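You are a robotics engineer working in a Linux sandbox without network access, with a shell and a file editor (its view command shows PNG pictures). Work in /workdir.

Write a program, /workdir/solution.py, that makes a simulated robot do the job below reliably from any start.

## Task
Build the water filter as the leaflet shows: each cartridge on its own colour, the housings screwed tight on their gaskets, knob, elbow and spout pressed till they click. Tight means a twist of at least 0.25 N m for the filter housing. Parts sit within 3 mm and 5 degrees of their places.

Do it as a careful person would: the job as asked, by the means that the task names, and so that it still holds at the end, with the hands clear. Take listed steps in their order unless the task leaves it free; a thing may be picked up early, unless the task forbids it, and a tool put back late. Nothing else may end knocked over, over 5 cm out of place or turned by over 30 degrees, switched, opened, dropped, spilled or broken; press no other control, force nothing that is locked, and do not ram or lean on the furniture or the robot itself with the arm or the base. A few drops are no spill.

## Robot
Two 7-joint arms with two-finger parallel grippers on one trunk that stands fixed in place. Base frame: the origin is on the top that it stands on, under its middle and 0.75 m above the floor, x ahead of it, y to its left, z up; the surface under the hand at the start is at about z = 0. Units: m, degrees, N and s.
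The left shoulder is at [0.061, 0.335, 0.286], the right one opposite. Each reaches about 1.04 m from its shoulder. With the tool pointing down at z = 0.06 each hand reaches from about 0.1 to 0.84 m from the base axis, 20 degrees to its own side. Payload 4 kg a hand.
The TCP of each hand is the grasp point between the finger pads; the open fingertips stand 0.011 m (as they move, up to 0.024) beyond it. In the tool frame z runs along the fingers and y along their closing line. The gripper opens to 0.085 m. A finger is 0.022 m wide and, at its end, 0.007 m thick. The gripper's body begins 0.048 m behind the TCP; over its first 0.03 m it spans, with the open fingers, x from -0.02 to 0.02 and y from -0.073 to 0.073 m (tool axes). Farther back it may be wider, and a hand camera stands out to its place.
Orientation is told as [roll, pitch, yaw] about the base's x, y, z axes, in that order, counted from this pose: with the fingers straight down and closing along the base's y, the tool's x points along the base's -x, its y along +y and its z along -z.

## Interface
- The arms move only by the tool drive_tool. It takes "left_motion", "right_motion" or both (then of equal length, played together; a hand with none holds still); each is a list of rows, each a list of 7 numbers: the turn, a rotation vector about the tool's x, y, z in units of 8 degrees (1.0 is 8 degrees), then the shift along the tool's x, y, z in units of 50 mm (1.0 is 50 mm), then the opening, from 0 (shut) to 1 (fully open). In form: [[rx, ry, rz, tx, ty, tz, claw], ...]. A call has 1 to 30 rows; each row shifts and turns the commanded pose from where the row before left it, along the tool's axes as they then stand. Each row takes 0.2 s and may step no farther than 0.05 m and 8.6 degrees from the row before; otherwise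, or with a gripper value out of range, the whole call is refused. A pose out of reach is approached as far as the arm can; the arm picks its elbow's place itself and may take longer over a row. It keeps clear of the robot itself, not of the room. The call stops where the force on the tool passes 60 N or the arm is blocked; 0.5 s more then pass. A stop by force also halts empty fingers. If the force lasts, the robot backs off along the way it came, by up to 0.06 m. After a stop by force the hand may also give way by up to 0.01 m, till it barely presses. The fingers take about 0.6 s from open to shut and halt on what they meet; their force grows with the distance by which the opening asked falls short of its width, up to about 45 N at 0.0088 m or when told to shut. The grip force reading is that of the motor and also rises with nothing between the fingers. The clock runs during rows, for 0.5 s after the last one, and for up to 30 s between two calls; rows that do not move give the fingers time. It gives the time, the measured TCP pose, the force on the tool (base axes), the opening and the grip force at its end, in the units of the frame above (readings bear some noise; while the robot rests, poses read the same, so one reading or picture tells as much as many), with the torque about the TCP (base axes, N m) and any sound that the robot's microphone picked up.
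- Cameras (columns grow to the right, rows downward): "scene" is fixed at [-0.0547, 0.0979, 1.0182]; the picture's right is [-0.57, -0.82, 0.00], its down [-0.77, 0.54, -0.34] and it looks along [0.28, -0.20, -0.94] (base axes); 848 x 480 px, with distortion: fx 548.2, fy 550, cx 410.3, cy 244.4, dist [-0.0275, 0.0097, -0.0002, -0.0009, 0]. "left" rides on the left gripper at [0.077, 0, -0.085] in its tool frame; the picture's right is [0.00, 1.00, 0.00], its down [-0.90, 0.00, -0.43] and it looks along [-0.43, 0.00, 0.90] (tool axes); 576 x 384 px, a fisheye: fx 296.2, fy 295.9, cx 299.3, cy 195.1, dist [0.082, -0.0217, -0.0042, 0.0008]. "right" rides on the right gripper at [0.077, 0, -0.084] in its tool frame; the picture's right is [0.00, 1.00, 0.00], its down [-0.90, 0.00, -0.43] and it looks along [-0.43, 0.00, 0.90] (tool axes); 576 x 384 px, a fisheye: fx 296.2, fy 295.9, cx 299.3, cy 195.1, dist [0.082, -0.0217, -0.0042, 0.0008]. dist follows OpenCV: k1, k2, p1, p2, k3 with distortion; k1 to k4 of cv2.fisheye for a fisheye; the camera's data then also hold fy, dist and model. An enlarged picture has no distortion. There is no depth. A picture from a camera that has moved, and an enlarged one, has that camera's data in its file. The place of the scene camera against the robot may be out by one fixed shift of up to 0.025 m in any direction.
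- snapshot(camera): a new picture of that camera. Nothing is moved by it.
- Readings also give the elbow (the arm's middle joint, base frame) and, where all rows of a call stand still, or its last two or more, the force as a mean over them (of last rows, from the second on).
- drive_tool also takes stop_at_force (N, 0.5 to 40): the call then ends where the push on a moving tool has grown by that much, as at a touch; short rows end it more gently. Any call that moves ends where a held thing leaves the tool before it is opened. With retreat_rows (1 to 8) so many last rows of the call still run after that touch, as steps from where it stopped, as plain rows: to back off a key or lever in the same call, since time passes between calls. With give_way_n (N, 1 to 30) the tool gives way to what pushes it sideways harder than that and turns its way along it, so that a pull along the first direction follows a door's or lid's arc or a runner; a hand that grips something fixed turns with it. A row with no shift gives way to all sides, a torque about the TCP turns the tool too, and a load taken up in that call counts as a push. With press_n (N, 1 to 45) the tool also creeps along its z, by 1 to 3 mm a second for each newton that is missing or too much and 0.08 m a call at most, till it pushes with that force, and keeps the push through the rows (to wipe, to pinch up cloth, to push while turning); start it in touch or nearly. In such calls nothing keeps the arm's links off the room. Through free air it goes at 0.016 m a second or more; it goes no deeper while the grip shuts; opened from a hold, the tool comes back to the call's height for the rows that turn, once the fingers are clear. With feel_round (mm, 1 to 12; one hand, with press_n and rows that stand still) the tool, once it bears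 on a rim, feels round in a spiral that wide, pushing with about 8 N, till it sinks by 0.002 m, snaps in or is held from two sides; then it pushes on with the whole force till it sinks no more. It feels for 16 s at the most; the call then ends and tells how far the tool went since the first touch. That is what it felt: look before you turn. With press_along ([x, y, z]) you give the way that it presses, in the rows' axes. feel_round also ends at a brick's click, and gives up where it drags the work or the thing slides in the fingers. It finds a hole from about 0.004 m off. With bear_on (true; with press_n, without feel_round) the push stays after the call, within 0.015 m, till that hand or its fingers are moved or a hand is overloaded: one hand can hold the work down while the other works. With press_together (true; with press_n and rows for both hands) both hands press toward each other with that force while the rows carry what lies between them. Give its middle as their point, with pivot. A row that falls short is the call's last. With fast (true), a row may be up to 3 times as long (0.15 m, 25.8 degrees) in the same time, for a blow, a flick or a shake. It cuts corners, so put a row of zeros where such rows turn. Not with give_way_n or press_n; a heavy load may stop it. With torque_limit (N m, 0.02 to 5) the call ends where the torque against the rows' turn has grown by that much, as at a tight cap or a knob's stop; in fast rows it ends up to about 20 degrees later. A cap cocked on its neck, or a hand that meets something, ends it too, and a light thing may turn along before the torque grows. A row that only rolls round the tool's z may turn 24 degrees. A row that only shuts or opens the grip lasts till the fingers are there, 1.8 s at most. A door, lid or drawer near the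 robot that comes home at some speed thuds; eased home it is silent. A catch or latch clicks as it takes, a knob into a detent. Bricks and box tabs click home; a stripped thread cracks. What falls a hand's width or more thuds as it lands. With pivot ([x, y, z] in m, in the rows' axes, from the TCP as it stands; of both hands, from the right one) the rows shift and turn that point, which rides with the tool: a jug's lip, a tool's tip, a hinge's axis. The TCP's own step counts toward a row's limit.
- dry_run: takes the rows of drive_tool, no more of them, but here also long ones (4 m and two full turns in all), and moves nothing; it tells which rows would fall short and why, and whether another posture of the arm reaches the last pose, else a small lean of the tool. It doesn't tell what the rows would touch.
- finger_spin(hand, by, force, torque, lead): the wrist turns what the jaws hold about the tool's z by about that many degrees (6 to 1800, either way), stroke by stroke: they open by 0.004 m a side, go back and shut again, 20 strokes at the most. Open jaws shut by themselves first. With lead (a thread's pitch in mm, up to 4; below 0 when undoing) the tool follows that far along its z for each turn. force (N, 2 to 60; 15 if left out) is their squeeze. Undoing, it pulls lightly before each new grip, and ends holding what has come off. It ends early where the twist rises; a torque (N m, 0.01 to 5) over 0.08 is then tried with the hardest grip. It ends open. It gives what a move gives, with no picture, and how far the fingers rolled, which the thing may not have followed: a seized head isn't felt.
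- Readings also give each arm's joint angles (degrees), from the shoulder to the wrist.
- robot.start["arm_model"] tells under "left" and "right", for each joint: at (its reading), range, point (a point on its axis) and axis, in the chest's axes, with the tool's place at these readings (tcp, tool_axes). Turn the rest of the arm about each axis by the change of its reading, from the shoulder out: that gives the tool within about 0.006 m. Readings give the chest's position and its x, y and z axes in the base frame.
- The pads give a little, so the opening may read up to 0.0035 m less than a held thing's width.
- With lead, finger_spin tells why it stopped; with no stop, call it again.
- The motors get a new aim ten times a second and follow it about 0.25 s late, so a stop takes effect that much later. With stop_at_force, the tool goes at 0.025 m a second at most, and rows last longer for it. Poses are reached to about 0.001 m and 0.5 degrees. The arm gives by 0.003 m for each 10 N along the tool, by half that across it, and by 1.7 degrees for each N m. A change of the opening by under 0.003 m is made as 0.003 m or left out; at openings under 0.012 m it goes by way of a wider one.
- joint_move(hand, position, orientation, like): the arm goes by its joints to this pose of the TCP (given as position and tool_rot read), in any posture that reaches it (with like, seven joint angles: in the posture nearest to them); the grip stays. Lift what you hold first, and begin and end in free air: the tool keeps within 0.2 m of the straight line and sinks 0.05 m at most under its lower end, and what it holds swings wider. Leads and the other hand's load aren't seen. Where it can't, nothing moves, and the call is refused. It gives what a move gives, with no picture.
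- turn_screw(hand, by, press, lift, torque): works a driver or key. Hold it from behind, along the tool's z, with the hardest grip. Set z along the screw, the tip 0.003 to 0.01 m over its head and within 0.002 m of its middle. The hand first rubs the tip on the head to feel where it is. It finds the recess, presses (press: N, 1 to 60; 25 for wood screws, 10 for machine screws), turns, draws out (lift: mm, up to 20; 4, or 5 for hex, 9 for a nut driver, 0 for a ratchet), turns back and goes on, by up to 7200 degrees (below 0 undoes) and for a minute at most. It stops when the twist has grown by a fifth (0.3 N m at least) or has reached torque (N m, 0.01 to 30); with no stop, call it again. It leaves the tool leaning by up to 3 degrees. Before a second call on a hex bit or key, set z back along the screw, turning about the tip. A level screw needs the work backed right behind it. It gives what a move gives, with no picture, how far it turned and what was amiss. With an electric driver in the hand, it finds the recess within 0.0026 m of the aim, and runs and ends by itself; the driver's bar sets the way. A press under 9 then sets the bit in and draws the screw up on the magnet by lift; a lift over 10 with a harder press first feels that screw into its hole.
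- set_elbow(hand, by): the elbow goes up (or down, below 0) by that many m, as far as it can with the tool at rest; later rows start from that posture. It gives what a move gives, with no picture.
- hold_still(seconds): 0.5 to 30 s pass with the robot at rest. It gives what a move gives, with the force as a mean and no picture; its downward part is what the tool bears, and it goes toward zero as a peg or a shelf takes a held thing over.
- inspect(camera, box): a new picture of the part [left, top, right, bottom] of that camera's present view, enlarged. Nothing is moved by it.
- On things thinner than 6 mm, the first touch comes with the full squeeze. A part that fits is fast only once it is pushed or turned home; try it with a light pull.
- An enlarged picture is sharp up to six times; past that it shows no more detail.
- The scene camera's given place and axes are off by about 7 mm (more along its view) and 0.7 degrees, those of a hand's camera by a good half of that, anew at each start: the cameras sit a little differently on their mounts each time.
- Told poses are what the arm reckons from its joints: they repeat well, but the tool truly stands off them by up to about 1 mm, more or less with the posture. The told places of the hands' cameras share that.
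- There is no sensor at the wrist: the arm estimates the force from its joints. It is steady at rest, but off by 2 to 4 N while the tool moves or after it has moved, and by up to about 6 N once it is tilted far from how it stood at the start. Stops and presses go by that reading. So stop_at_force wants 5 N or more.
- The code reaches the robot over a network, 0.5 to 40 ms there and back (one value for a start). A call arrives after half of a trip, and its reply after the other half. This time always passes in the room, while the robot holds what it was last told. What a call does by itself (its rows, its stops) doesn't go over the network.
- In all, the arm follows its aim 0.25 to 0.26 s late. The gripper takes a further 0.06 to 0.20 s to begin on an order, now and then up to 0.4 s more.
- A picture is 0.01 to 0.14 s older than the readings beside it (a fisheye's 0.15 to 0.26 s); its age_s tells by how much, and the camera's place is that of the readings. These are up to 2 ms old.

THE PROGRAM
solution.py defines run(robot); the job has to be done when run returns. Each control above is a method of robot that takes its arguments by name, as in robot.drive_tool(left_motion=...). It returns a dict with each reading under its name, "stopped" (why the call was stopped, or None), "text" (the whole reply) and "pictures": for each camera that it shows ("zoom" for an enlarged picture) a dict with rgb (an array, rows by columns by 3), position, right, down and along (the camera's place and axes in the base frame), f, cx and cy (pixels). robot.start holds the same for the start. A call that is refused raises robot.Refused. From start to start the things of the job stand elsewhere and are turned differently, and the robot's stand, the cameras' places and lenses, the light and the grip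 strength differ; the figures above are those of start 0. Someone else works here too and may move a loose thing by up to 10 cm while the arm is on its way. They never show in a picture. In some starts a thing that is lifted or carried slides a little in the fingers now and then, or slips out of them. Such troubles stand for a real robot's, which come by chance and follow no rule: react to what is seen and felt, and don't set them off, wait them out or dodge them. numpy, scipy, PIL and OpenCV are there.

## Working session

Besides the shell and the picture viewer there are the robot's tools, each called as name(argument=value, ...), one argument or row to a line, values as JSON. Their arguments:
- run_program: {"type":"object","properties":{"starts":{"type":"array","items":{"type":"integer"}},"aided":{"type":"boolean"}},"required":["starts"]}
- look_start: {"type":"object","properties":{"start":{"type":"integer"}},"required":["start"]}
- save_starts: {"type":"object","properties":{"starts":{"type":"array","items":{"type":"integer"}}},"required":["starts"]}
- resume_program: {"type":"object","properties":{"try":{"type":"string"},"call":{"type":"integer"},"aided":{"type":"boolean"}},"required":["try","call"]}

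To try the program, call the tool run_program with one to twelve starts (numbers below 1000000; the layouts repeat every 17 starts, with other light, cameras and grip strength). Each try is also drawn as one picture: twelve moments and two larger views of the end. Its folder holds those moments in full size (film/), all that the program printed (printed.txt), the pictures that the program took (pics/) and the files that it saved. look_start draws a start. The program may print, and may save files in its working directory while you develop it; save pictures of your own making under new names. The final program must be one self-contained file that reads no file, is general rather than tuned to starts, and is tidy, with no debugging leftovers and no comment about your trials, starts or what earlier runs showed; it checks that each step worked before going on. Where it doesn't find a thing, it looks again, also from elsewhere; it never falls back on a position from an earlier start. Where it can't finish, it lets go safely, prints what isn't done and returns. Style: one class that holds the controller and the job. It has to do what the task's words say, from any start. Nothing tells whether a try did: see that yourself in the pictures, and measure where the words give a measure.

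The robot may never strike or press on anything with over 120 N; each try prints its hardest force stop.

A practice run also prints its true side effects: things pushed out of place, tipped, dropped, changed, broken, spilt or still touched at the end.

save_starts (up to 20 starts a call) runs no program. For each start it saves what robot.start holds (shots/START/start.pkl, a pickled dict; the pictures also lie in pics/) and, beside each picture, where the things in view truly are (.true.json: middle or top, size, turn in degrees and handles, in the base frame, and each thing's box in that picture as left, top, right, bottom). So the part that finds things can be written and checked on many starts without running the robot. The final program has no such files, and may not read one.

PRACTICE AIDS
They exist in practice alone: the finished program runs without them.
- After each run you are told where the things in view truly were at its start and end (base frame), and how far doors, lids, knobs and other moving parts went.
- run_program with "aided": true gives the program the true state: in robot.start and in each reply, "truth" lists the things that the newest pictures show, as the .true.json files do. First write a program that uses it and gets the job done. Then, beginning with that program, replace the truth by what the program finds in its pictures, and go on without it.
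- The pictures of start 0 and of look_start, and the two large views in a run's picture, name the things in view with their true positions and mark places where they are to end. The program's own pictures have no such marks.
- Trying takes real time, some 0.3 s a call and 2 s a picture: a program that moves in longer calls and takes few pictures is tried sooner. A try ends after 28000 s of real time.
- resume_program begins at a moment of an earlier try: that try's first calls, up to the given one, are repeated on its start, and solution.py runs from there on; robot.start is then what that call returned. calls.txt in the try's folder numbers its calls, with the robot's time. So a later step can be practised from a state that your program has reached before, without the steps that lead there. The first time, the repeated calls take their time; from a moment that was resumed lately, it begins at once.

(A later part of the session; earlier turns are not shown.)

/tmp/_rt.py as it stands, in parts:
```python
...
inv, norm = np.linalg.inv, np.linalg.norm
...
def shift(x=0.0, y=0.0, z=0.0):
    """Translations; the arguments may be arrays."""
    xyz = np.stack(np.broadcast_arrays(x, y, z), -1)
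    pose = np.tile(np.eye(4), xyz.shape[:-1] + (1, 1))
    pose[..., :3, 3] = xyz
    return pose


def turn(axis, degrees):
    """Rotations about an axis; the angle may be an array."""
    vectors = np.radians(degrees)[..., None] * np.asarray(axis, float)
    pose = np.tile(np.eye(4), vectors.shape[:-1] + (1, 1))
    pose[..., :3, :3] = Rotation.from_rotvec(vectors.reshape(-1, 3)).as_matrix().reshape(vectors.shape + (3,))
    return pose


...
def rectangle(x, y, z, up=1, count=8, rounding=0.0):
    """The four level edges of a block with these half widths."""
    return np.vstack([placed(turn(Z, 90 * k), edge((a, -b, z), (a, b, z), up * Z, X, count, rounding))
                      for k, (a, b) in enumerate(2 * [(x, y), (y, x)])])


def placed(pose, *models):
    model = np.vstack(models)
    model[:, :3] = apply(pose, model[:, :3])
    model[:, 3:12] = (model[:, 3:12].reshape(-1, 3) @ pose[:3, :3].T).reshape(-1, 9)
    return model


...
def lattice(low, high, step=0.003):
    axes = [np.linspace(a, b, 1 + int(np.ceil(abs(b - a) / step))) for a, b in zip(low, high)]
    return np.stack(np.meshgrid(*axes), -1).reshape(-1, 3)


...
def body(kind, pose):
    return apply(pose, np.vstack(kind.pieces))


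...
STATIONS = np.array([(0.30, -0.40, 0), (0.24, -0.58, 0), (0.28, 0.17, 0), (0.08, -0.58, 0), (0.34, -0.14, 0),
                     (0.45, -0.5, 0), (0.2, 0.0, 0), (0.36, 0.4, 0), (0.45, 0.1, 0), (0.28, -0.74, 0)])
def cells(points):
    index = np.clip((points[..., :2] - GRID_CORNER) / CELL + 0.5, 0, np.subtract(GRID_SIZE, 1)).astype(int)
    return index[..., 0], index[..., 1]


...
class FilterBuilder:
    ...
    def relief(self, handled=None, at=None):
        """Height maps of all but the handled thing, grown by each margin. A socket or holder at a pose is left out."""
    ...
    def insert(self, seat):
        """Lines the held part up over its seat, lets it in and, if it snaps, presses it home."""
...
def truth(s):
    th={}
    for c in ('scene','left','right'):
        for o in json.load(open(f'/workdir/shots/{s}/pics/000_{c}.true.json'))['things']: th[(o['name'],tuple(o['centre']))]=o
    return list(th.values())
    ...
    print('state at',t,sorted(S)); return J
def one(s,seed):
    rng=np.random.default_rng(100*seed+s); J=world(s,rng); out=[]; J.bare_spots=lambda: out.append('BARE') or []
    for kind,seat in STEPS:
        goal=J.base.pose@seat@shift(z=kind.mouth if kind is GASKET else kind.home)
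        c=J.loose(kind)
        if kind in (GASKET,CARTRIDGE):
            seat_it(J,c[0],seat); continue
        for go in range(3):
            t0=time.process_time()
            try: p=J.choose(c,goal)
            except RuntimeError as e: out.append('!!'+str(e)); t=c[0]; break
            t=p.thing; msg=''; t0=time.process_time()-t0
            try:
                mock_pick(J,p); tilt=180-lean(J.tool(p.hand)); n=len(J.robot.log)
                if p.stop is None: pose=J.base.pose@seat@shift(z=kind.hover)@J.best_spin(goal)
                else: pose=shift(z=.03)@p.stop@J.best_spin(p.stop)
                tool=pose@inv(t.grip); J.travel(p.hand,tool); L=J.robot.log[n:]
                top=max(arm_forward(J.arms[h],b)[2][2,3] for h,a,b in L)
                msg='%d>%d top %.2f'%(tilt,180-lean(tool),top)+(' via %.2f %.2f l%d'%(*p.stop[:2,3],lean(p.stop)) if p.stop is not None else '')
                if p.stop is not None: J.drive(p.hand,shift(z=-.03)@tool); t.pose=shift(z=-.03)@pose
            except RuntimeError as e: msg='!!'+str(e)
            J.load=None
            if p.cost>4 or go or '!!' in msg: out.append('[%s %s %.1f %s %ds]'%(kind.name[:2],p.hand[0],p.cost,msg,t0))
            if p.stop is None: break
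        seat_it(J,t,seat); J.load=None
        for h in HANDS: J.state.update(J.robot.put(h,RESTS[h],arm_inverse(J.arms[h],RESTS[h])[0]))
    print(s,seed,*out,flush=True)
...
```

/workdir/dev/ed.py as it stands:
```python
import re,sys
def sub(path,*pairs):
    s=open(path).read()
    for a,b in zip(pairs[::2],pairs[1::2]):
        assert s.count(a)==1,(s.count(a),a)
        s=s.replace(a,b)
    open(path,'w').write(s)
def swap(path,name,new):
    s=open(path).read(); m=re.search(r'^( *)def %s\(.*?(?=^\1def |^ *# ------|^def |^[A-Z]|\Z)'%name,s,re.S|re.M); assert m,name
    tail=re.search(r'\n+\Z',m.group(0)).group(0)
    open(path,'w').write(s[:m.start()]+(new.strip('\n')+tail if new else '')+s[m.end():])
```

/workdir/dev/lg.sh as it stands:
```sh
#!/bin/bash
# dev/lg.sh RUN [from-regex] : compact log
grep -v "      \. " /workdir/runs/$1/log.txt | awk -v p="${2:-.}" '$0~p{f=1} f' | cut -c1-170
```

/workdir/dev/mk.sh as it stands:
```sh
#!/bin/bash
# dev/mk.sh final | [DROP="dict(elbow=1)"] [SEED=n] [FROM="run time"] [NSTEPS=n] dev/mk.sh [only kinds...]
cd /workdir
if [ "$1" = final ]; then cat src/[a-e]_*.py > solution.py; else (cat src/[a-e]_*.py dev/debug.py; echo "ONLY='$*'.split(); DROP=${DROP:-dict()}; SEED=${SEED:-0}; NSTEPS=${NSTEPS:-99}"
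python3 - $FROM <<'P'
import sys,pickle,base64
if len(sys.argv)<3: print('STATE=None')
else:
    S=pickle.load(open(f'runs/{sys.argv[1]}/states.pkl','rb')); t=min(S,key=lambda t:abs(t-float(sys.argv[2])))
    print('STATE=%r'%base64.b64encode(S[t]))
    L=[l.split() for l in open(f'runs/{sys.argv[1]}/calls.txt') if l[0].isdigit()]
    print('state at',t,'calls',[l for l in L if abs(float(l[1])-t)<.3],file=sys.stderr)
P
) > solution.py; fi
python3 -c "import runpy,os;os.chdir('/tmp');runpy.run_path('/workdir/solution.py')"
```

```bash
cd /workdir; python3 - <<'E'
import sys; sys.path.insert(0,'/workdir/dev')
from ed import *
sub('/workdir/dev/rt.py',"J.bare_spots=lambda: out.append('BARE') or []","""J.bare_spots=lambda: out.append('BARE') or bare(J,s)""",
"def one(s,seed):","""def bare(J,s):
    pts=[body(t.kind,t.pose)[::5,:2] for t in J.things]
    for o in truth(s):
        if 'tray' in o['name']: pts.append(placed(shift(*o['centre'])@turn(Z,o['yaw']),rectangle(.1,.13,0,count=30))[:,:2])
    tr=cKDTree(np.vstack(pts)); places=lattice((0.14,-0.62,0),(0.5,0.3,0),0.01); room=tr.query(places[:,:2])[0]; H=J.relief()[-1]; spots=[]
    for st in STATIONS:
        near=(abs(places-st)[:,:2]<.2).all(1)
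        for p in places[np.argsort(-room*near)[:np.sum(room*near>.06)]]:
            if H[cells(p)]<0 and all(norm(p-q)>.1 for q in spots): spots.append(p)
        if len(spots)>3: break
    return spots
def one(s,seed):""","for go in range(3):","for go in range(5):","if p.cost>4 or go or","if p.cost>7 or go or p.stop is not None or","out.append('[%s %s %.1f %s %ds]'%(kind.name[:2],","out.append('[%s %s %.1f %s %ds]'%(t.kind.name[:2],")
E
cat > dev/plans.sh <<'E'
#!/bin/bash
cd /workdir; cat src/[a-e]_*.py dev/tools.py dev/sim.py dev/rt.py > /tmp/_rt.py
OMP_NUM_THREADS=1 python3 /tmp/_rt.py $1 0 1 2 3 4 5 6 7 8 > /tmp/o1 2>&1 & OMP_NUM_THREADS=1 python3 /tmp/_rt.py $1 9 10 11 12 13 14 15 16 > /tmp/o2 2>&1; wait; cat /tmp/o1 /tmp/o2 | grep "\[\|!!\|Err"
E
chmod +x dev/plans.sh; time dev/plans.sh 1; dev/plans.sh 2
```

```text
0 1 BARE [ho r 9.9 26>17 top 0.22 via 0.28 -0.35 l89 19s] [ho l 3.3 33>56 top 0.24 0s]
1 1 [ho r 7.2 17>72 top 0.24 0s]
2 1 BARE [ho r 7.5 14>14 top 0.20 via 0.54 -0.60 l89 7s] [ho r 4.0 17>72 top 0.32 0s]
3 1 BARE [ho r 7.1 22>22 top 0.22 via 0.49 -0.65 l89 8s] [ho r 3.6 26>64 top 0.28 0s]
6 1 BARE [ho r 7.3 21>22 top 0.22 via 0.49 -0.65 l89 10s] [ho r 3.9 26>63 top 0.26 0s]
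9 1 BARE [ho r 8.8 22>22 top 0.12 via 0.33 -0.39 l89 9s] [ho l 3.8 33>55 top 0.34 0s]
11 1 BARE [ho r 7.2 22>22 top 0.22 via 0.49 -0.65 l89 4s] [ho r 4.1 33>55 top 0.26 0s]
12 1 BARE [ho r 9.1 31>30 top 0.22 via 0.28 -0.45 l89 7s] [ho l 4.2 17>72 top 0.28 0s]
14 1 BARE [ho r 2.0 24>23 top 0.22 via 0.49 -0.57 l0 3s] [el r 5.7 42>42 top 0.31 0s] BARE [ho r 6.3 6>5 top 0.23 via 0.25 0.15 l89 5s] [ho l 3.5 42>48 top 0.26 0s]
16 1 [ho r 8.0 32>64 top 0.24 0s] BARE [ho r 8.7 50>39 top 0.41 9s]
1 2 BARE [ho r 5.1 22>10 top 0.22 via 0.45 -0.56 l89 72s] [el r 1.8 3>3 top 0.14 0s] BARE [ho r 8.0 10>10 top 0.22 via 0.27 -0.53 l89 3s] [ho r 5.3 57>32 top 0.28 0s]
2 2 BARE [ho r 7.3 14>14 top 0.20 via 0.54 -0.60 l89 6s] [ho r 4.0 17>72 top 0.32 0s]
4 2 BARE [ho r 8.6 20>1 top 0.22 via 0.53 -0.56 l89 7s] [ho r 3.8 33>56 top 0.28 0s]
6 2 BARE [ho r 7.5 17>13 top 0.22 via 0.54 -0.60 l89 9s] [ho r 3.8 17>72 top 0.28 0s]
8 2 [ho r 7.6 58>31 top 0.46 0s]
9 2 [ho r 7.2 50>39 top 0.40 0s]
11 2 BARE [ho r 7.8 50>39 top 0.21 via 0.49 -0.60 l0 6s] [ho r 0.7 16>16 top 0.26 0s] BARE [ho r 9.4 11>11 top 0.22 via 0.28 -0.50 l89 4s] [ho l 3.5 33>56 top 0.24 0s]
12 2 BARE [ho r 8.3 11>5 top 0.22 via 0.49 -0.65 l89 7s] [ho r 4.1 33>55 top 0.30 0s]
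14 2 BARE [ho r 2.0 24>23 top 0.22 via 0.49 -0.57 l0 3s] [el r 5.7 42>42 top 0.31 0s]
real	1m46.204s
user	3m13.816s
sys	0m3.169s
```

```bash
cd /workdir; dev/mk.sh && wc -l solution.py && tail -2 solution.py | cut -c1-200
```

```text
1682 solution.py
ONLY=''.split(); DROP=dict(); SEED=0; NSTEPS=99
STATE=None
```

run_program(
  starts=[51,52,55,56,59,63],
)

```text
start 51: the program ran to its end; ended at 1192 s after 580 calls; force stops 0; side effects: none; picture: runs/026_start51/film.png
truly, at the start (base frame, m): water filter base middle [0.334, -0.084, 0.028], turned 14.0 degrees; housing gasket middle [0.342, 0.175, 0.014], turned 1.0 degrees; sediment cartridge middle [0.24, 0.257, 0.047], turned 1.0 degrees; housing gasket middle [0.34, 0.259, 0.014], turned 1.0 degrees; carbon cartridge middle [0.238, 0.341, 0.047], turned 1.0 degrees; housing gasket middle [0.338, 0.343, 0.014], turned 1.0 degrees; mineral cartridge middle [0.242, 0.173, 0.047], turned 1.0 degrees; filter housing middle [0.253, -0.269, 0.054], turned 180.0 degrees; filter housing middle [0.253, -0.355, 0.054], turned 180.0 degrees; filter housing middle [0.289, -0.439, 0.032], turned -166.0 degrees; swivel spout middle [0.355, -0.436, 0.073], turned -180.0 degrees; inlet elbow middle [0.355, -0.339, 0.023], turned 180.0 degrees; tap knob middle [0.355, -0.265, 0.015], turned 180.0 degrees; water filter leaflet middle [0.608, -0.053, 0.133], turned -87.0 degrees; filter housing tray middle [0.305, -0.355, 0.011], turned 180.0 degrees; filter cartridge tray middle [0.298, 0.258, 0.006], turned 1.0 degrees
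truly, at the end (base frame, m): water filter base middle [0.334, -0.083, 0.028], turned 15.0 degrees; housing gasket middle [0.255, -0.133, 0.031], turned -27.0 degrees; sediment cartridge middle [0.255, -0.133, 0.073], turned 76.0 degrees; housing gasket middle [0.34, -0.111, 0.031], turned -84.0 degrees; carbon cartridge middle [0.342, -0.111, 0.073], turned 11.0 degrees; housing gasket middle [0.425, -0.089, 0.032], turned -142.0 degrees; mineral cartridge middle [0.426, -0.088, 0.073], turned -32.0 degrees; filter housing middle [0.341, -0.11, 0.083], turned -139.0 degrees; filter housing middle [0.256, -0.132, 0.083], turned -156.0 degrees; filter housing middle [0.426, -0.088, 0.083], turned 64.0 degrees; swivel spout middle [0.424, 0.007, 0.1], turned 15.0 degrees; inlet elbow middle [0.215, -0.062, 0.049], turned 15.0 degrees; tap knob middle [0.366, -0.031, 0.053], turned -128.0 degrees
truly, parts that move: spray bottle trigger turns from 0 (shut) to 20 (open) degrees: -0 at the start, -0 to -0 on the way, -0 at the end
housing: the left hand falls short

start 52: the program ran to its end; ended at 1332 s after 641 calls; force stops 0; side effects: none; picture: runs/026_start52/film.png
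truly, at the start (base frame, m): water filter base middle [0.296, -0.208, 0.028], turned -160.0 degrees; housing gasket middle [0.287, 0.037, 0.014], turned -1.0 degrees; sediment cartridge middle [0.188, 0.122, 0.047], turned -1.0 degrees; housing gasket middle [0.288, 0.121, 0.014], turned -1.0 degrees; carbon cartridge middle [0.19, 0.206, 0.047], turned -1.0 degrees; housing gasket middle [0.29, 0.205, 0.014], turned -1.0 degrees; mineral cartridge middle [0.187, 0.038, 0.047], turned -1.0 degrees; filter housing middle [0.203, -0.419, 0.054], turned 180.0 degrees; filter housing middle [0.091, -0.476, 0.028], turned 105.0 degrees; filter housing middle [0.225, -0.504, 0.032], turned -120.0 degrees; swivel spout middle [0.305, -0.586, 0.073], turned -180.0 degrees; inlet elbow middle [0.305, -0.489, 0.023], turned 180.0 degrees; tap knob middle [0.305, -0.415, 0.015], turned 180.0 degrees; spray bottle trigger middle [0.45, -0.849, 0.097], turned to -0.0 degrees (shut 0.0, open 20.0); water filter leaflet middle [0.576, -0.212, 0.133], turned -88.0 degrees; filter cartridge tray middle [0.246, 0.121, 0.006], turned -1.0 degrees
truly, at the end (base frame, m): water filter base middle [0.297, -0.207, 0.028], turned -160.0 degrees; housing gasket middle [0.37, -0.152, 0.031], turned -35.0 degrees; sediment cartridge middle [0.37, -0.15, 0.073], turned -81.0 degrees; housing gasket middle [0.286, -0.182, 0.032], turned -51.0 degrees; carbon cartridge middle [0.287, -0.181, 0.073], turned 9.0 degrees; housing gasket middle [0.204, -0.211, 0.032], turned 171.0 degrees; mineral cartridge middle [0.204, -0.211, 0.073], turned 59.0 degrees; filter housing middle [0.287, -0.181, 0.083], turned -137.0 degrees; filter housing middle [0.204, -0.212, 0.083], turned 121.0 degrees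; filter housing middle [0.369, -0.151, 0.083], turned 145.0 degrees; swivel spout middle [0.215, -0.307, 0.1], turned -162.0 degrees; inlet elbow middle [0.417, -0.216, 0.049], turned -159.0 degrees; tap knob middle [0.27, -0.262, 0.053], turned -165.0 degrees
truly, parts that move: spray bottle trigger turns from 0 (shut) to 20 (open) degrees: -0 at the start, -0 to -0 on the way, -0 at the end
housing: the housing isn't where it was
housing: the housing isn't where it was
housing: the base isn't found

start 55: the program ran to its end; ended at 1319 s after 632 calls; force stops 0; side effects: none; picture: runs/026_start55/film.png
truly, at the start (base frame, m): water filter base middle [0.338, -0.201, 0.028], turned 49.0 degrees; housing gasket middle [0.347, 0.021, 0.014], turned 0.0 degrees; sediment cartridge middle [0.247, 0.105, 0.047], turned 0.0 degrees; housing gasket middle [0.347, 0.105, 0.014], turned 0.0 degrees; carbon cartridge middle [0.247, 0.189, 0.047], turned 0.0 degrees; housing gasket middle [0.347, 0.189, 0.014], turned 0.0 degrees; mineral cartridge middle [0.247, 0.021, 0.047], turned 0.0 degrees; filter housing middle [0.253, -0.419, 0.054], turned 180.0 degrees; filter housing middle [0.16, -0.517, 0.028], turned -106.0 degrees; filter housing middle [0.286, -0.6, 0.032], turned -70.0 degrees; swivel spout middle [0.355, -0.586, 0.073], turned -180.0 degrees; inlet elbow middle [0.355, -0.489, 0.023], turned 180.0 degrees; tap knob middle [0.355, -0.415, 0.015], turned 180.0 degrees; water filter leaflet middle [0.614, -0.178, 0.133], turned -86.0 degrees; spray bottle trigger middle [0.5, -0.849, 0.097], turned to -0.0 degrees (shut 0.0, open 20.0); filter housing tray middle [0.305, -0.505, 0.011], turned 180.0 degrees
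truly, at the end (base frame, m): water filter base middle [0.336, -0.2, 0.028], turned 50.0 degrees; housing gasket middle [0.299, -0.285, 0.031], turned -115.0 degrees; sediment cartridge middle [0.3, -0.286, 0.073], turned -65.0 degrees; housing gasket middle [0.357, -0.219, 0.031], turned -43.0 degrees; carbon cartridge middle [0.357, -0.219, 0.073], turned -70.0 degrees; housing gasket middle [0.415, -0.151, 0.032], turned -24.0 degrees; mineral cartridge middle [0.414, -0.151, 0.073], turned -70.0 degrees; filter housing middle [0.357, -0.219, 0.083], turned -124.0 degrees; filter housing middle [0.3, -0.286, 0.083], turned -88.0 degrees; filter housing middle [0.414, -0.152, 0.083], turned 127.0 degrees; swivel spout middle [0.358, -0.074, 0.1], turned 47.0 degrees; inlet elbow middle [0.226, -0.251, 0.049], turned 50.0 degrees; tap knob middle [0.333, -0.14, 0.053], turned -110.0 degrees
truly, parts that move: spray bottle trigger turns from 0 (shut) to 20 (open) degrees: -0 at the start, -0 to -0 on the way, -0 at the end
housing: the housing isn't where it was

start 56: the program ran to its end; ended at 1212 s after 584 calls; force stops 0; side effects: none; picture: runs/026_start56/film.png
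truly, at the start (base frame, m): water filter base middle [0.357, -0.124, 0.028], turned 24.0 degrees; housing gasket middle [0.347, 0.071, 0.014], turned 0.0 degrees; sediment cartridge middle [0.247, 0.155, 0.047], turned 0.0 degrees; housing gasket middle [0.347, 0.155, 0.014], turned 0.0 degrees; carbon cartridge middle [0.247, 0.239, 0.047], turned 0.0 degrees; housing gasket middle [0.347, 0.239, 0.014], turned 0.0 degrees; mineral cartridge middle [0.247, 0.071, 0.047], turned 0.0 degrees; filter housing middle [0.253, -0.365, 0.054], turned -176.0 degrees; filter housing middle [0.259, -0.451, 0.054], turned -176.0 degrees; filter housing middle [0.174, -0.589, 0.028], turned 129.0 degrees; swivel spout middle [0.366, -0.525, 0.073], turned -176.0 degrees; inlet elbow middle [0.36, -0.428, 0.023], turned -176.0 degrees; tap knob middle [0.354, -0.354, 0.015], turned -176.0 degrees; spray bottle trigger middle [0.5, -0.798, 0.097], turned to -0.0 degrees (shut 0.0, open 20.0); filter housing tray middle [0.311, -0.448, 0.011], turned -176.0 degrees; water filter leaflet middle [0.636, -0.131, 0.133], turned -90.0 degrees
truly, at the end (base frame, m): water filter base middle [0.358, -0.124, 0.028], turned 25.0 degrees; housing gasket middle [0.289, -0.188, 0.031], turned -57.0 degrees; sediment cartridge middle [0.289, -0.187, 0.073], turned -59.0 degrees; housing gasket middle [0.368, -0.15, 0.031], turned -18.0 degrees; carbon cartridge middle [0.37, -0.149, 0.073], turned -39.0 degrees; housing gasket middle [0.449, -0.114, 0.031], turned -73.0 degrees; mineral cartridge middle [0.449, -0.113, 0.073], turned -69.0 degrees; filter housing middle [0.29, -0.187, 0.083], turned -155.0 degrees; filter housing middle [0.369, -0.15, 0.083], turned -106.0 degrees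; filter housing middle [0.449, -0.113, 0.083], turned 79.0 degrees; swivel spout middle [0.431, -0.019, 0.1], turned 22.0 degrees; inlet elbow middle [0.237, -0.125, 0.049], turned 25.0 degrees; tap knob middle [0.38, -0.068, 0.053], turned -138.0 degrees
truly, parts that move: spray bottle trigger turns from 0 (shut) to 20 (open) degrees: -0 at the start, -0 to -0 on the way, -0 at the end
knob: the knob isn't where it was

start 59: the program ran to its end; ended at 1289 s after 702 calls; force stops 0; side effects: none; picture: runs/026_start59/film.png
truly, at the start (base frame, m): water filter base middle [0.309, -0.192, 0.028], turned -93.0 degrees; housing gasket middle [0.294, 0.02, 0.014], turned 3.0 degrees; sediment cartridge middle [0.19, 0.099, 0.047], turned 3.0 degrees; housing gasket middle [0.29, 0.104, 0.014], turned 3.0 degrees; carbon cartridge middle [0.185, 0.183, 0.047], turned 3.0 degrees; housing gasket middle [0.285, 0.188, 0.014], turned 3.0 degrees; mineral cartridge middle [0.194, 0.015, 0.047], turned 3.0 degrees; filter housing middle [0.203, -0.414, 0.054], turned -179.0 degrees; filter housing middle [0.014, -0.427, 0.028], turned -25.0 degrees; filter housing middle [0.089, -0.644, 0.028], turned 95.0 degrees; swivel spout middle [0.307, -0.581, 0.073], turned -179.0 degrees; inlet elbow middle [0.306, -0.483, 0.023], turned -179.0 degrees; tap knob middle [0.305, -0.409, 0.015], turned -179.0 degrees; water filter leaflet middle [0.519, -0.128, 0.133], turned -91.0 degrees; filter housing tray middle [0.256, -0.5, 0.011], turned -179.0 degrees; filter cartridge tray middle [0.248, 0.102, 0.006], turned 3.0 degrees
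truly, at the end (base frame, m): water filter base middle [0.282, -0.133, 0.034], turned -91.0 degrees; housing gasket middle [0.256, -0.045, 0.041], turned -25.0 degrees; sediment cartridge middle [0.255, -0.047, 0.082], turned 3.0 degrees; housing gasket middle [0.253, -0.134, 0.037], turned -31.0 degrees; carbon cartridge middle [0.254, -0.134, 0.078], turned 22.0 degrees; housing gasket middle [0.252, -0.221, 0.033], turned 179.0 degrees; mineral cartridge middle [0.252, -0.222, 0.074], turned 17.0 degrees; filter housing middle [0.254, -0.135, 0.089], turned -65.0 degrees; filter housing middle [0.014, -0.427, 0.028], turned -25.0 degrees; filter housing middle [0.255, -0.047, 0.092], turned 117.0 degrees; swivel spout middle [0.308, -0.58, 0.073], turned -179.0 degrees; inlet elbow middle [0.334, -0.025, 0.059], turned -92.0 degrees; tap knob middle [0.323, -0.179, 0.057], turned -145.0 degrees
truly, parts that move: spray bottle trigger turns from 0 (shut) to 20 (open) degrees: -0 at the start, -0 to -0 on the way, -0 at the end
housing: the housing doesn't show on its seat
housing: it doesn't come up
housing: it doesn't come up
housing: it doesn't come up
housing: it doesn't come up
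housing: it doesn't come up
housing: it doesn't come up
housing: it doesn't come up
housing: it doesn't come up
housing: it doesn't come up
housing: it doesn't come up
housing: it doesn't come up
housing: it doesn't come up
housing: it doesn't come up
housing: it doesn't come up
Stopped, as the housing couldn't be fitted. Not done: housing, housing, spout

start 63: the program ran to its end; ended at 1266 s after 596 calls; force stops 0; side effects: none; picture: runs/026_start63/film.png
truly, at the start (base frame, m): water filter base middle [0.356, -0.203, 0.028], turned 10.0 degrees; housing gasket middle [0.34, 0.093, 0.014], turned 1.0 degrees; sediment cartridge middle [0.238, 0.174, 0.047], turned 1.0 degrees; housing gasket middle [0.338, 0.177, 0.014], turned 1.0 degrees; carbon cartridge middle [0.236, 0.258, 0.047], turned 1.0 degrees; housing gasket middle [0.336, 0.261, 0.014], turned 1.0 degrees; mineral cartridge middle [0.24, 0.09, 0.047], turned 1.0 degrees; filter housing middle [0.253, -0.369, 0.054], turned 180.0 degrees; filter housing middle [0.15, -0.476, 0.028], turned 62.0 degrees; filter housing middle [0.314, -0.502, 0.032], turned 16.0 degrees; swivel spout middle [0.355, -0.536, 0.073], turned -180.0 degrees; inlet elbow middle [0.355, -0.439, 0.023], turned 180.0 degrees; tap knob middle [0.355, -0.365, 0.015], turned 180.0 degrees; spray bottle trigger middle [0.5, -0.799, 0.097], turned to -0.0 degrees (shut 0.0, open 20.0); filter housing tray middle [0.305, -0.455, 0.011], turned 180.0 degrees; spray bottle middle [0.5, -0.835, 0.007], turned -90.0 degrees
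truly, at the end (base frame, m): water filter base middle [0.355, -0.203, 0.028], turned 7.0 degrees; housing gasket middle [0.271, -0.242, 0.031], turned -94.0 degrees; sediment cartridge middle [0.272, -0.242, 0.073], turned -125.0 degrees; housing gasket middle [0.36, -0.23, 0.032], turned -22.0 degrees; carbon cartridge middle [0.359, -0.23, 0.073], turned -41.0 degrees; housing gasket middle [0.447, -0.219, 0.031], turned 34.0 degrees; mineral cartridge middle [0.446, -0.219, 0.073], turned -35.0 degrees; filter housing middle [0.359, -0.23, 0.083], turned -145.0 degrees; filter housing middle [0.446, -0.219, 0.083], turned -77.0 degrees; filter housing middle [0.272, -0.242, 0.083], turned -79.0 degrees; swivel spout middle [0.457, -0.124, 0.1], turned 6.0 degrees; inlet elbow middle [0.24, -0.167, 0.049], turned 7.0 degrees; tap knob middle [0.394, -0.155, 0.053], turned 133.0 degrees
truly, parts that move: spray bottle trigger turns from 0 (shut) to 20 (open) degrees: -0 at the start, -0 to -0 on the way, -0 at the end
```

```bash
cd /workdir; dev/lg.sh 026_start59 "INSTALL housing" | head -90
```

```text
 517.3 INSTALL housing
 517.3   plan housing right cost 1.1 tilt 24 w 0.055 [ 0.202  -0.4144  0.0517] lean 0 
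 533.3    follow housing #70 0.54 True d (0.6 2.3 1.2|0.1 -0.1 -0.0)
 539.4    follow housing #71 0.47 True d (0.3 -0.3 0.8|-0.1 -0.0 -0.0)
 545.3   insert
 553.0    load #72 0.48 True d (0.1 -0.1 0.1|0.0 -0.0 -0.0)
 553.0    follow base #73 0.52 True d (-0.9 0.6 -0.0|-0.0 -0.0 0.1)
 559.8    load #74 0.45 True d (-0.1 -0.1 0.0|0.0 0.0 -0.0)
 559.8    follow base #75 0.53 True d (0.1 0.1 -0.1|-0.0 0.0 0.1)
 568.4    follow base #76 0.65 True d (-0.7 -0.1 0.0|0.0 0.0 -0.4)
 568.4    examine #77 0.50 (0.2 -0.1 42.4|-0.1 0.4 -0.0) lean 0.4 False
 568.4   screw
 575.5    follow housing #78 0.59 True d (0.2 -0.5 -1.1|0.1 0.4 -0.1)
 580.7    follow housing #79 0.55 True d (0.2 -0.0 0.3|0.1 -0.2 -0.0)
 710.5    follow base #80 0.59 True d (-0.6 0.2 0.0|0.1 -0.0 0.3)
 710.5    examine #81 0.59 (0.4 0.3 32.8|0.1 0.1 -0.0) lean 0.1 True
 710.5 INSTALL housing
 732.2    bare spots [[0.45, -0.54, 0.0], [0.24, -0.52, 0.0], [0.45, 0.21, 0.0], [0.4, 0.3, 0.0]]
 732.2   plan housing right cost 8.6 tilt 21 w 0.055 [ 0.0894 -0.6433  0.0297] lean 90 via (204.6 -555.4 28.0|-35.2 84.9 35.2)
 749.7    follow housing #82 0.39 True d (-0.4 0.7 -1.8|-0.5 -0.1 -0.4)
 754.8    follow housing #83 0.27 True d (0.0 0.1 -0.2|0.7 0.1 -0.3)
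 759.3   set_down
 767.4    load #84 0.29 True d (-0.1 0.0 0.0|0.1 0.3 0.2)
 775.7   plan housing right cost 4.9 tilt 34 w 0.055 [ 0.2403 -0.5212  0.0318] lean 89 
 786.2    follow housing #85 0.65 True d (1.6 -3.1 -0.2|0.1 -0.1 0.4)
 793.0    follow housing #86 0.62 True d (0.1 0.2 -0.2|-0.2 0.2 -0.1)
 797.9   insert
 812.3    load #87 0.52 True d (-0.0 -0.3 0.1|0.1 -0.0 -0.1)
 812.3    follow base #88 0.61 True d (-0.0 -0.5 0.2|0.0 0.0 -0.2)
 818.4    load #89 0.56 True d (-0.0 -0.3 0.1|0.2 -0.0 -0.3)
 818.4    follow base #90 0.46 True d (0.4 -0.0 0.0|-0.0 0.0 0.0)
 826.5    follow base #91 0.44 True d (-0.3 -0.2 -0.1|-0.0 0.0 -0.0)
 826.5    examine #92 0.51 (0.1 -0.0 42.5|-0.0 0.0 -0.0) lean 0.0 False
 826.5   screw
 835.6    follow housing #93 0.59 True d (0.5 0.3 -1.3|0.1 0.0 -0.0)
 840.2    follow housing #94 0.52 True d (0.1 0.1 0.1|0.1 0.0 -0.0)
 970.3    follow base #95 0.00 False d (0.0 0.0 0.0|0.0 0.0 0.0)
 970.3    forget housing [ 0.2843 -0.1031  0.0907]
 970.3 !! housing: the housing doesn't show on its seat
1000.4   found housing [ 0.2748 -0.1033  0.083 ] lean 0 0.53  pic 81
1012.2    locate #97 0.40 True [ 0.2748 -0.1028  0.0826] lean 0 d (-0.0 0.5 -0.4|0.2 0.2 -0.0)
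1012.2   plan housing right cost 0.2 tilt 0 w 0.055 [ 0.2748 -0.1028  0.0826] lean 0 
1027.5    follow housing #98 0.57 True d (-1.2 -0.2 -1.4|0.0 -0.2 -0.0)
1032.2    follow housing #99 0.54 True d (-0.2 0.2 0.5|0.0 -0.0 -0.0)
1038.4 !! housing: it doesn't come up
1038.4   plan housing left cost 0.3 tilt 7 w 0.055 [ 0.273  -0.1021  0.0817] lean 0 
1055.4    follow housing #100 0.53 True d (0.7 0.9 -0.2|0.6 -0.1 -0.2)
1059.9    follow housing #101 0.50 True d (-0.1 0.0 0.3|0.2 -0.1 -0.1)
1065.3 !! housing: it doesn't come up
1065.3   plan housing left cost 0.2 tilt 0 w 0.055 [ 0.2722 -0.0961  0.0816] lean 0 
1071.2    follow housing #102 0.44 True d (0.1 0.2 0.1|-0.3 -0.4 -0.3)
1075.9    follow housing #103 0.48 True d (0.5 -0.3 0.6|-0.2 -0.2 -0.1)
1082.6 !! housing: it doesn't come up
1082.6   plan housing left cost 1.3 tilt 1 w 0.055 [ 0.2719 -0.089   0.086 ] lean 1 
1088.8    follow housing #104 0.42 True d (0.7 1.2 -2.8|-0.3 0.1 0.1)
1093.4    follow housing #105 0.50 True d (0.1 0.7 -1.0|-1.0 -0.2 -0.5)
1100.2 !! housing: it doesn't come up
1100.2   plan housing left cost 1.2 tilt 0 w 0.055 [ 0.2712 -0.0824  0.0815] lean 0 
1104.8    follow housing #106 0.46 True d (-0.3 0.4 -0.3|-0.4 -0.2 -0.1)
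1109.5    follow housing #107 0.43 True d (-0.3 -0.6 0.7|-0.6 0.2 0.2)
1116.8 !! housing: it doesn't come up
1116.8   plan housing left cost 0.2 tilt 0 w 0.055 [ 0.2674 -0.0783  0.0815] lean 0 
1121.6    follow housing #108 0.41 True d (-0.6 0.0 -0.3|-0.4 0.2 0.7)
1126.3    follow housing #109 0.42 True d (0.4 -0.8 0.5|-0.3 -0.5 0.3)
1131.9 !! housing: it doesn't come up
1131.9   plan housing left cost 0.2 tilt 0 w 0.055 [ 0.2656 -0.0753  0.0814] lean 0 
1136.3    follow housing #110 0.42 True d (0.4 -0.4 0.1|-0.2 -0.5 0.2)
1140.9    follow housing #111 0.46 True d (0.1 -0.2 0.9|-0.1 -0.1 0.0)
1147.5 !! housing: it doesn't come up
1147.5   plan housing left cost 0.2 tilt 0 w 0.055 [ 0.2642 -0.0718  0.082 ] lean 0 
1151.9    follow housing #112 0.46 True d (-0.2 0.2 -0.4|-0.2 -0.2 0.1)
1156.3    follow housing #113 0.45 True d (0.2 -0.5 0.7|-0.2 -0.0 -0.0)
1161.4 !! housing: it doesn't come up
1161.4   plan housing left cost 0.2 tilt 0 w 0.055 [ 0.2634 -0.0698  0.082 ] lean 0 
1166.8    follow housing #114 0.53 True d (0.2 0.5 -0.4|0.1 -0.2 0.1)
1170.7    follow housing #115 0.51 True d (-0.0 0.4 0.3|0.1 0.0 0.1)
1176.6 !! housing: it doesn't come up
1176.6   plan housing left cost 0.2 tilt 0 w 0.055 [ 0.2609 -0.0652  0.0815] lean 0 
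1181.9    follow housing #116 0.48 True d (0.3 -0.3 0.2|-0.3 -0.1 -0.1)
1185.9    follow housing #117 0.53 True d (0.0 -0.0 0.3|-0.0 -0.0 0.0)
1191.3 !! housing: it doesn't come up
1191.3   plan housing right cost 0.2 tilt 0 w 0.055 [ 0.2595 -0.0606  0.0812] lean 0 
1207.0    follow housing #118 0.57 True d (-0.9 -2.4 -0.0|-0.3 0.3 0.1)
1211.7    follow housing #119 0.53 True d (-0.2 0.0 0.3|-0.0 0.1 0.0)
1218.0 !! housing: it doesn't come up
1218.0   plan housing left cost 0.2 tilt 0 w 0.055 [ 0.2567 -0.0654  0.0885] lean 0 
1234.4    follow housing #120 0.42 True d (-0.5 1.2 0.4|0.7 0.0 -0.4)
1239.1    follow housing #121 0.54 True d (0.3 1.1 0.4|1.0 -0.4 -1.1)
1245.5 !! housing: it doesn't come up
1245.5   plan housing left cost 0.2 tilt 2 w 0.055 [ 0.2557 -0.0562  0.0895] lean 2 
```

```bash
cd /workdir; for s in 51 52 55 56 63; do echo == $s; dev/lg.sh 026_start$s | grep -B3 -A3 "!!\|False" | grep -v "examine.*False$" | cut -c1-140 | grep "!!\|False\|plan" | head -30; done
```

```text
== 51
 178.8    press False
 305.6   plan gasket left cost 0.9 tilt 0 w 0.006 [0.3391 0.259  0.0119] lean 0 
 340.9   plan gasket left cost 1.1 tilt 0 w 0.006 [0.3372 0.3431 0.0117] lean 0 
 383.1   plan cartridge right cost 0.8 tilt 8 w 0.035 [0.2389 0.2573 0.0432] lean 0 
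 436.6   plan cartridge left cost 0.9 tilt 24 w 0.035 [0.2367 0.3423 0.0426] lean 0 
 485.1   plan cartridge right cost 0.0 tilt 0 w 0.035 [0.2411 0.1728 0.0451] lean 0 
 532.6   plan housing left cost 0.4 tilt 0 w 0.055 [ 0.252  -0.2683  0.0527] lean 0 
 909.9   plan housing left cost 6.0 tilt 27 w 0.055 [ 0.2889 -0.4392  0.0312] lean 90 
 934.0 !! housing: the left hand falls short
 934.0   plan housing left cost 7.5 tilt 38 w 0.055 [ 0.2879 -0.4391  0.0307] lean 89 
== 52
 264.3   plan gasket left cost 0.6 tilt 0 w 0.006 [0.2872 0.1203 0.0121] lean 0 
 312.3   plan gasket left cost 1.9 tilt 0 w 0.006 [0.2885 0.2043 0.0127] lean 0 
 357.0   plan cartridge right cost 0.0 tilt 0 w 0.035 [0.187  0.1219 0.0453] lean 0 
 407.4   plan cartridge right cost 0.7 tilt 8 w 0.035 [0.1882 0.2063 0.0445] lean 0 
 447.5   plan cartridge left cost 0.6 tilt 0 w 0.035 [0.1857 0.0377 0.0448] lean 0 
 495.6   plan housing right cost 1.2 tilt 24 w 0.055 [ 0.2026 -0.4189  0.0532] lean 0 
 686.5   plan housing right cost 7.9 tilt 27 w 0.055 [ 0.2247 -0.5038  0.0314] lean 90 
 703.0    follow housing #78 0.00 False d (0.0 0.0 0.0|0.0 0.0 0.0)
 703.0 !! housing: the housing isn't where it was
 724.9   plan housing right cost 7.0 tilt 20 w 0.055 [ 0.1998 -0.5202  0.0316] lean 90 
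 933.1   plan housing right cost 9.9 tilt 29 w 0.055 [ 0.0913 -0.4753  0.0271] lean 90 via (194.6 -555.4 28.0|-35.2 84.9 35.2)
 942.6    follow housing #92 0.00 False d (0.0 0.0 0.0|0.0 0.0 0.0)
 942.6 !! housing: the housing isn't where it was
1046.2    follow base #99 0.51 False d (0.0 0.0 0.0|0.0 0.0 0.0)
1077.9 !! housing: the base isn't found
1089.3    follow base #100 0.48 False d (0.0 0.0 0.0|0.0 0.0 0.0)
== 55
 322.1   plan gasket right cost 0.6 tilt 0 w 0.006 [0.347  0.1044 0.0118] lean 0 
 372.6   plan gasket left cost 0.6 tilt 0 w 0.006 [0.3472 0.1887 0.0116] lean 0 
 420.1   plan cartridge right cost 0.3 tilt 8 w 0.035 [0.2464 0.1047 0.0449] lean 0 
 469.6   plan cartridge right cost 0.0 tilt 0 w 0.035 [0.2466 0.189  0.044 ] lean 0 
 509.8   plan cartridge right cost 0.0 tilt 0 w 0.035 [0.2463 0.0205 0.0446] lean 0 
 549.7   plan housing right cost 0.5 tilt 16 w 0.055 [ 0.2521 -0.4189  0.0532] lean 0 
 736.9   plan housing right cost 5.1 tilt 42 w 0.055 [ 0.1603 -0.517   0.029 ] lean 90 
 752.2    follow housing #79 0.00 False d (0.0 0.0 0.0|0.0 0.0 0.0)
 752.2 !! housing: the housing isn't where it was
== 56
 180.2   plan knob right cost 0.6 tilt 12 w 0.026 [ 0.3543 -0.3548  0.0144] lean 0 
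 194.6    follow knob #10 0.00 False d (0.0 0.0 0.0|0.0 0.0 0.0)
 194.6 !! knob: the knob isn't where it was
 210.9   plan knob right cost 3.3 tilt 24 w 0.026 [ 0.2994 -0.3978  0.0156] lean 0 
 308.8   plan gasket left cost 0.5 tilt 0 w 0.006 [0.3466 0.1545 0.0124] lean 0 
 345.5   plan gasket left cost 0.7 tilt 0 w 0.006 [0.3467 0.2387 0.0121] lean 0 
 383.3   plan cartridge right cost 0.1 tilt 7 w 0.035 [0.2457 0.1549 0.0448] lean 0 
 435.1   plan cartridge right cost 0.3 tilt 0 w 0.035 [0.2461 0.2396 0.0437] lean 0 
 472.4   plan cartridge right cost 0.0 tilt 0 w 0.035 [0.2459 0.0705 0.0452] lean 0 
 510.2   plan housing right cost 0.3 tilt 15 w 0.055 [ 0.2583 -0.4515  0.0535] lean 0 
== 63
 356.6   plan gasket right cost 0.6 tilt 0 w 0.006 [0.3375 0.1768 0.0119] lean 0 
 409.8   plan gasket right cost 1.4 tilt 0 w 0.006 [0.3358 0.2609 0.0119] lean 0 
 451.9   plan cartridge right cost 0.3 tilt 15 w 0.035 [0.2372 0.1748 0.0445] lean 0 
 492.3   plan cartridge right cost 0.5 tilt 0 w 0.035 [0.2353 0.2594 0.0438] lean 0 
 530.0   plan cartridge right cost 0.0 tilt 0 w 0.035 [0.2392 0.0907 0.0454] lean 0 
 566.4   plan housing right cost 0.7 tilt 23 w 0.055 [ 0.2528 -0.3688  0.053 ] lean 0 
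```

```bash
cd /workdir; awk '$1>=826 && $1<=972' runs/026_start59/log.txt | cut -c1-250; echo; awk '$1>=1030 && $1<=1110' runs/026_start52/log.txt | cut -c1-170
```

```text
 826.5    follow base #91 0.44 True d (-0.3 -0.2 -0.1|-0.0 0.0 -0.0)
 826.5    examine #92 0.51 (0.1 -0.0 42.5|-0.0 0.0 -0.0) lean 0.0 False
 826.5   screw
 829.0       . d r 4 [278.4, -93.4, 241.1] F [1.4, -0.6, -0.5] T -0.12 w 0.0696 q [-3, 27] 
 833.5       . j r 0 [283.7, -103.3, 240.3] F [0.5, -0.8, -1.1] T 0.07 w 0.0696 q [-4, 102] 
 834.6       . d r 3 [283.4, -103.6, 176.6] F [1.4, -1.1, -0.1] T 0.1 w 0.0696 q [-4, 101] 
 835.6    follow housing #93 0.59 True d (0.5 0.3 -1.3|0.1 0.0 -0.0)
 836.8       . d r 1 [284.1, -103.0, 175.6] F [1.3, -0.9, -0.4] T 0.1 w 0.0696 q [-4, 100] 
 836.8       . settled (0.2 -0.0 0.0|0.1 -0.1 0.4)
 839.2       . d r 9 [284.3, -102.9, 134.0] F [2.2, -0.8, 0.2] T -0.05 w 0.0696 q [-2, 101] 8 
 840.2    follow housing #94 0.52 True d (0.1 0.1 0.1|0.1 0.0 -0.0)
 840.2       . settled (0.2 0.2 0.2|0.1 -0.1 -0.2)
 848.7       . f r 0 [282.6, -103.0, 133.1] F [0.6, -1.0, -0.6] T 0.16 w 0.07 q [8, -13]  fingers rolled: 120.0 strokes: 2
 853.5       . d r 21 [284.1, -102.4, 133.4] F [0.8, -0.4, -1.1] T 0.16 w 0.07 q [-22, 90] 
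 861.5       . f r 0 [282.8, -102.9, 132.5] F [1.8, 0.6, -1.5] T 0.02 w 0.0696 q [-3, -19]  fingers rolled: 120.0 strokes: 2
 866.1       . d r 20 [285.0, -102.1, 132.1] F [1.0, 0.6, -0.6] T 0.09 w 0.0696 q [-34, 84] 
 874.1       . f r 0 [282.7, -102.9, 132.3] F [1.0, -0.5, -0.9] T 0.16 w 0.0696 q [-8, -23]  fingers rolled: 120.0 strokes: 2
 878.8       . d r 21 [285.1, -102.4, 132.2] F [1.4, -1.3, -0.2] T 0.23 w 0.0696 q [-39, 80] 
 886.9       . f r 0 [282.9, -103.0, 131.5] F [1.3, -0.1, -1.4] T 0.12 w 0.07 q [-9, -22]  fingers rolled: 120.0 strokes: 2
 891.6       . d r 21 [284.4, -102.1, 131.0] F [1.5, 0.3, -0.3] T 0.09 w 0.07 q [-42, 78] 
 899.7       . f r 0 [283.6, -103.3, 131.1] F [1.5, -0.3, -1.2] T 0.23 w 0.0692 q [-11, -23]  fingers rolled: 120.0 strokes: 2
 904.2       . d r 20 [282.8, -102.9, 131.4] F [0.7, 0.9, -0.3] T 0.0 w 0.0692 q [-42, 77] 
 912.3       . f r 0 [283.7, -102.4, 130.3] F [2.0, 0.0, -1.0] T 0.23 w 0.0696 q [-11, -24]  fingers rolled: 120.0 strokes: 2
 916.8       . d r 20 [283.8, -102.5, 130.5] F [0.8, 0.8, -0.7] T 0.11 w 0.0696 q [-42, 77] 
 924.9       . f r 0 [283.7, -103.2, 129.4] F [1.5, -0.2, -1.1] T 0.1 w 0.07 q [-11, -24]  fingers rolled: 120.0 strokes: 2
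 929.4       . d r 20 [283.3, -102.8, 130.0] F [1.1, 0.0, -0.5] T 0.17 w 0.07 q [-43, 76] 
 937.5       . f r 0 [279.2, -102.4, 129.6] F [2.0, 0.0, -1.4] T 0.11 w 0.0692 q [-12, -25]  fingers rolled: 120.0 strokes: 2
 942.2       . d r 21 [283.8, -102.7, 129.7] F [0.8, 1.0, -0.3] T 0.11 w 0.0692 q [-43, 76] 
 950.2       . f r 0 [275.5, -104.7, 128.9] F [2.6, -0.5, -0.7] T 0.14 w 0.0696 q [-12, -25]  fingers rolled: 120.0 strokes: 2
 954.8       . d r 20 [283.9, -102.1, 128.6] F [1.0, -0.4, -0.2] T 0.16 w 0.0696 q [-43, 76] 
 967.0       . f r 0 [277.8, -106.9, 128.0] F [2.1, -0.4, -0.4] T 0.12 w 0.0692 q [-38, 61] the twist at the wrist rose to the torque asked for fingers rolled: 11.0 strokes: 2 stopped: the twist at the wrist rose to the torque asked for
 968.1       . d r 3 [277.8, -106.9, 128.1] F [2.1, -0.4, -0.3] T 0.12 w 0.0692 q [-38, 61] 
 969.3       . d r 3 [277.6, -106.2, 158.4] F [2.0, -0.2, -1.5] T 0.1 w 0.0692 q [-42, 65] 
 970.3    follow base #95 0.00 False d (0.0 0.0 0.0|0.0 0.0 0.0)
 970.3    forget housing [ 0.2843 -0.1031  0.0907]
 970.3 !! housing: the housing doesn't show on its seat

1031.0       . d r 12 [448.7, -603.5, 40.2] F [-1.4, -0.3, 0.2] T 0.21 w 0.0696 q [6, -93] 8 
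1032.0    follow housing #98 0.49 True d (-0.0 -0.1 -0.1|0.1 0.0 0.0)
1033.1       . d r 1 [447.5, -602.3, 39.9] F [-1.7, -1.1, 0.5] T 0.19 w 0.0696 q [6, -93] 
1033.1       . settled (-0.3 0.4 -0.3|-0.0 0.2 -0.2)
1034.6       . d r 3 [447.9, -602.7, 39.2] F [-1.8, -0.8, -1.2] T 0.29 w 0.0552 q [5, -93] 
1036.3       . d r 6 [448.3, -602.6, 69.1] F [-1.0, -0.6, 0.4] T 0.04 w 0.0552 q [4, -90] 20 
1036.3   insert
1039.4       . d r 11 [447.0, -601.4, 321.1] F [0.1, -0.7, -1.3] T -0.03 w 0.0552 q [-2, -71] 
1041.7       . j r 0 [282.3, -402.4, 236.0] F [1.6, 1.1, -1.6] T -0.03 w 0.0552 q [0, -44] 
1043.7       . j r 0 [208.6, -220.2, 320.2] F [3.6, 4.5, -3.2] T 0.25 w 0.0552 q [0, -18] 
1045.2       . d r 5 [208.0, -220.5, 202.4] F [3.2, 4.6, -2.0] T 0.43 w 0.0552 q [0, -4] 
1046.2    load #99 0.51 True d (0.6 -0.2 0.5|0.0 -0.0 -0.1)
1046.2    follow base #99 0.51 False d (0.0 0.0 0.0|0.0 0.0 0.0)
1046.2   find_base
1048.2       . d r 3 [208.0, -221.1, 260.7] F [2.8, 4.0, -1.7] T 0.01 w 0.0552 q [0, -10] 
1051.9       . j r 0 [285.7, -215.3, 339.4] F [0.2, 0.4, -1.8] T -0.16 w 0.0552 q [1, 1] 
1057.9       . j r 0 [282.5, -329.2, 338.6] F [-0.1, 0.6, -1.3] T 0.01 w 0.0552 q [0, 1] 
1064.6       . j r 0 [288.9, -78.1, 338.5] F [0.3, 0.9, -1.5] T 0.0 w 0.0552 q [-6, 1] 
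1070.7       . j r 0 [365.2, -213.8, 338.9] F [0.5, 0.5, -3.1] T -0.02 w 0.0552 q [0, 1] 
1076.9       . j r 0 [292.3, 80.0, 338.1] F [0.3, 0.6, -0.8] T 0.02 w 0.0552 q [-3, 0] 
1077.9 !! housing: the base isn't found
1077.9   insert
1084.0       . j r 0 [275.7, -186.6, 249.9] F [0.9, 1.2, -2.0] T -0.19 w 0.0552 q [0, -8] 
1086.7       . j r 0 [208.3, -220.9, 320.4] F [1.7, 3.9, -4.2] T -0.22 w 0.0552 q [1, -18] 
1088.2       . d r 5 [207.9, -220.0, 203.0] F [3.7, 2.8, -2.5] T 0.31 w 0.0552 q [1, -3] 
1089.3    load #100 0.48 True d (0.1 0.1 -0.2|-0.0 0.3 0.1)
1089.3    follow base #100 0.48 False d (0.0 0.0 0.0|0.0 0.0 0.0)
1090.5       . d r 1 [208.2, -221.1, 203.4] F [3.3, 3.4, -3.4] T 0.21 w 0.0552 q [1, -3] 
1090.5       . settled (0.6 0.3 0.0|-0.2 0.1 0.0)
1094.5       . d r 17 [208.9, -220.5, 121.0] F [2.1, 3.2, -3.2] T 0.29 w 0.0552 q [1, 6] 8 
1095.5    load #101 0.45 True d (0.2 0.0 -0.2|0.0 0.2 0.0)
1095.5    follow base #102 0.43 True d (-0.4 -0.2 0.1|-0.0 0.0 0.1)
1097.0       . d r 1 [207.6, -221.6, 122.6] F [3.5, 3.4, -3.4] T 0.35 w 0.0552 q [1, 6] 
1097.8       . d r 1 [208.6, -221.2, 122.7] F [3.4, 3.2, -2.2] T 0.45 w 0.0552 q [1, 6] 
1097.8       . settled (-0.4 -0.2 -0.4|-0.1 -0.2 -0.1)
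1100.6       . d r 13 [208.8, -221.3, 114.3] F [3.7, 3.6, -3.0] T 0.41 w 0.0552 q [1, 6] 7 row 11 (right hand): touch
```

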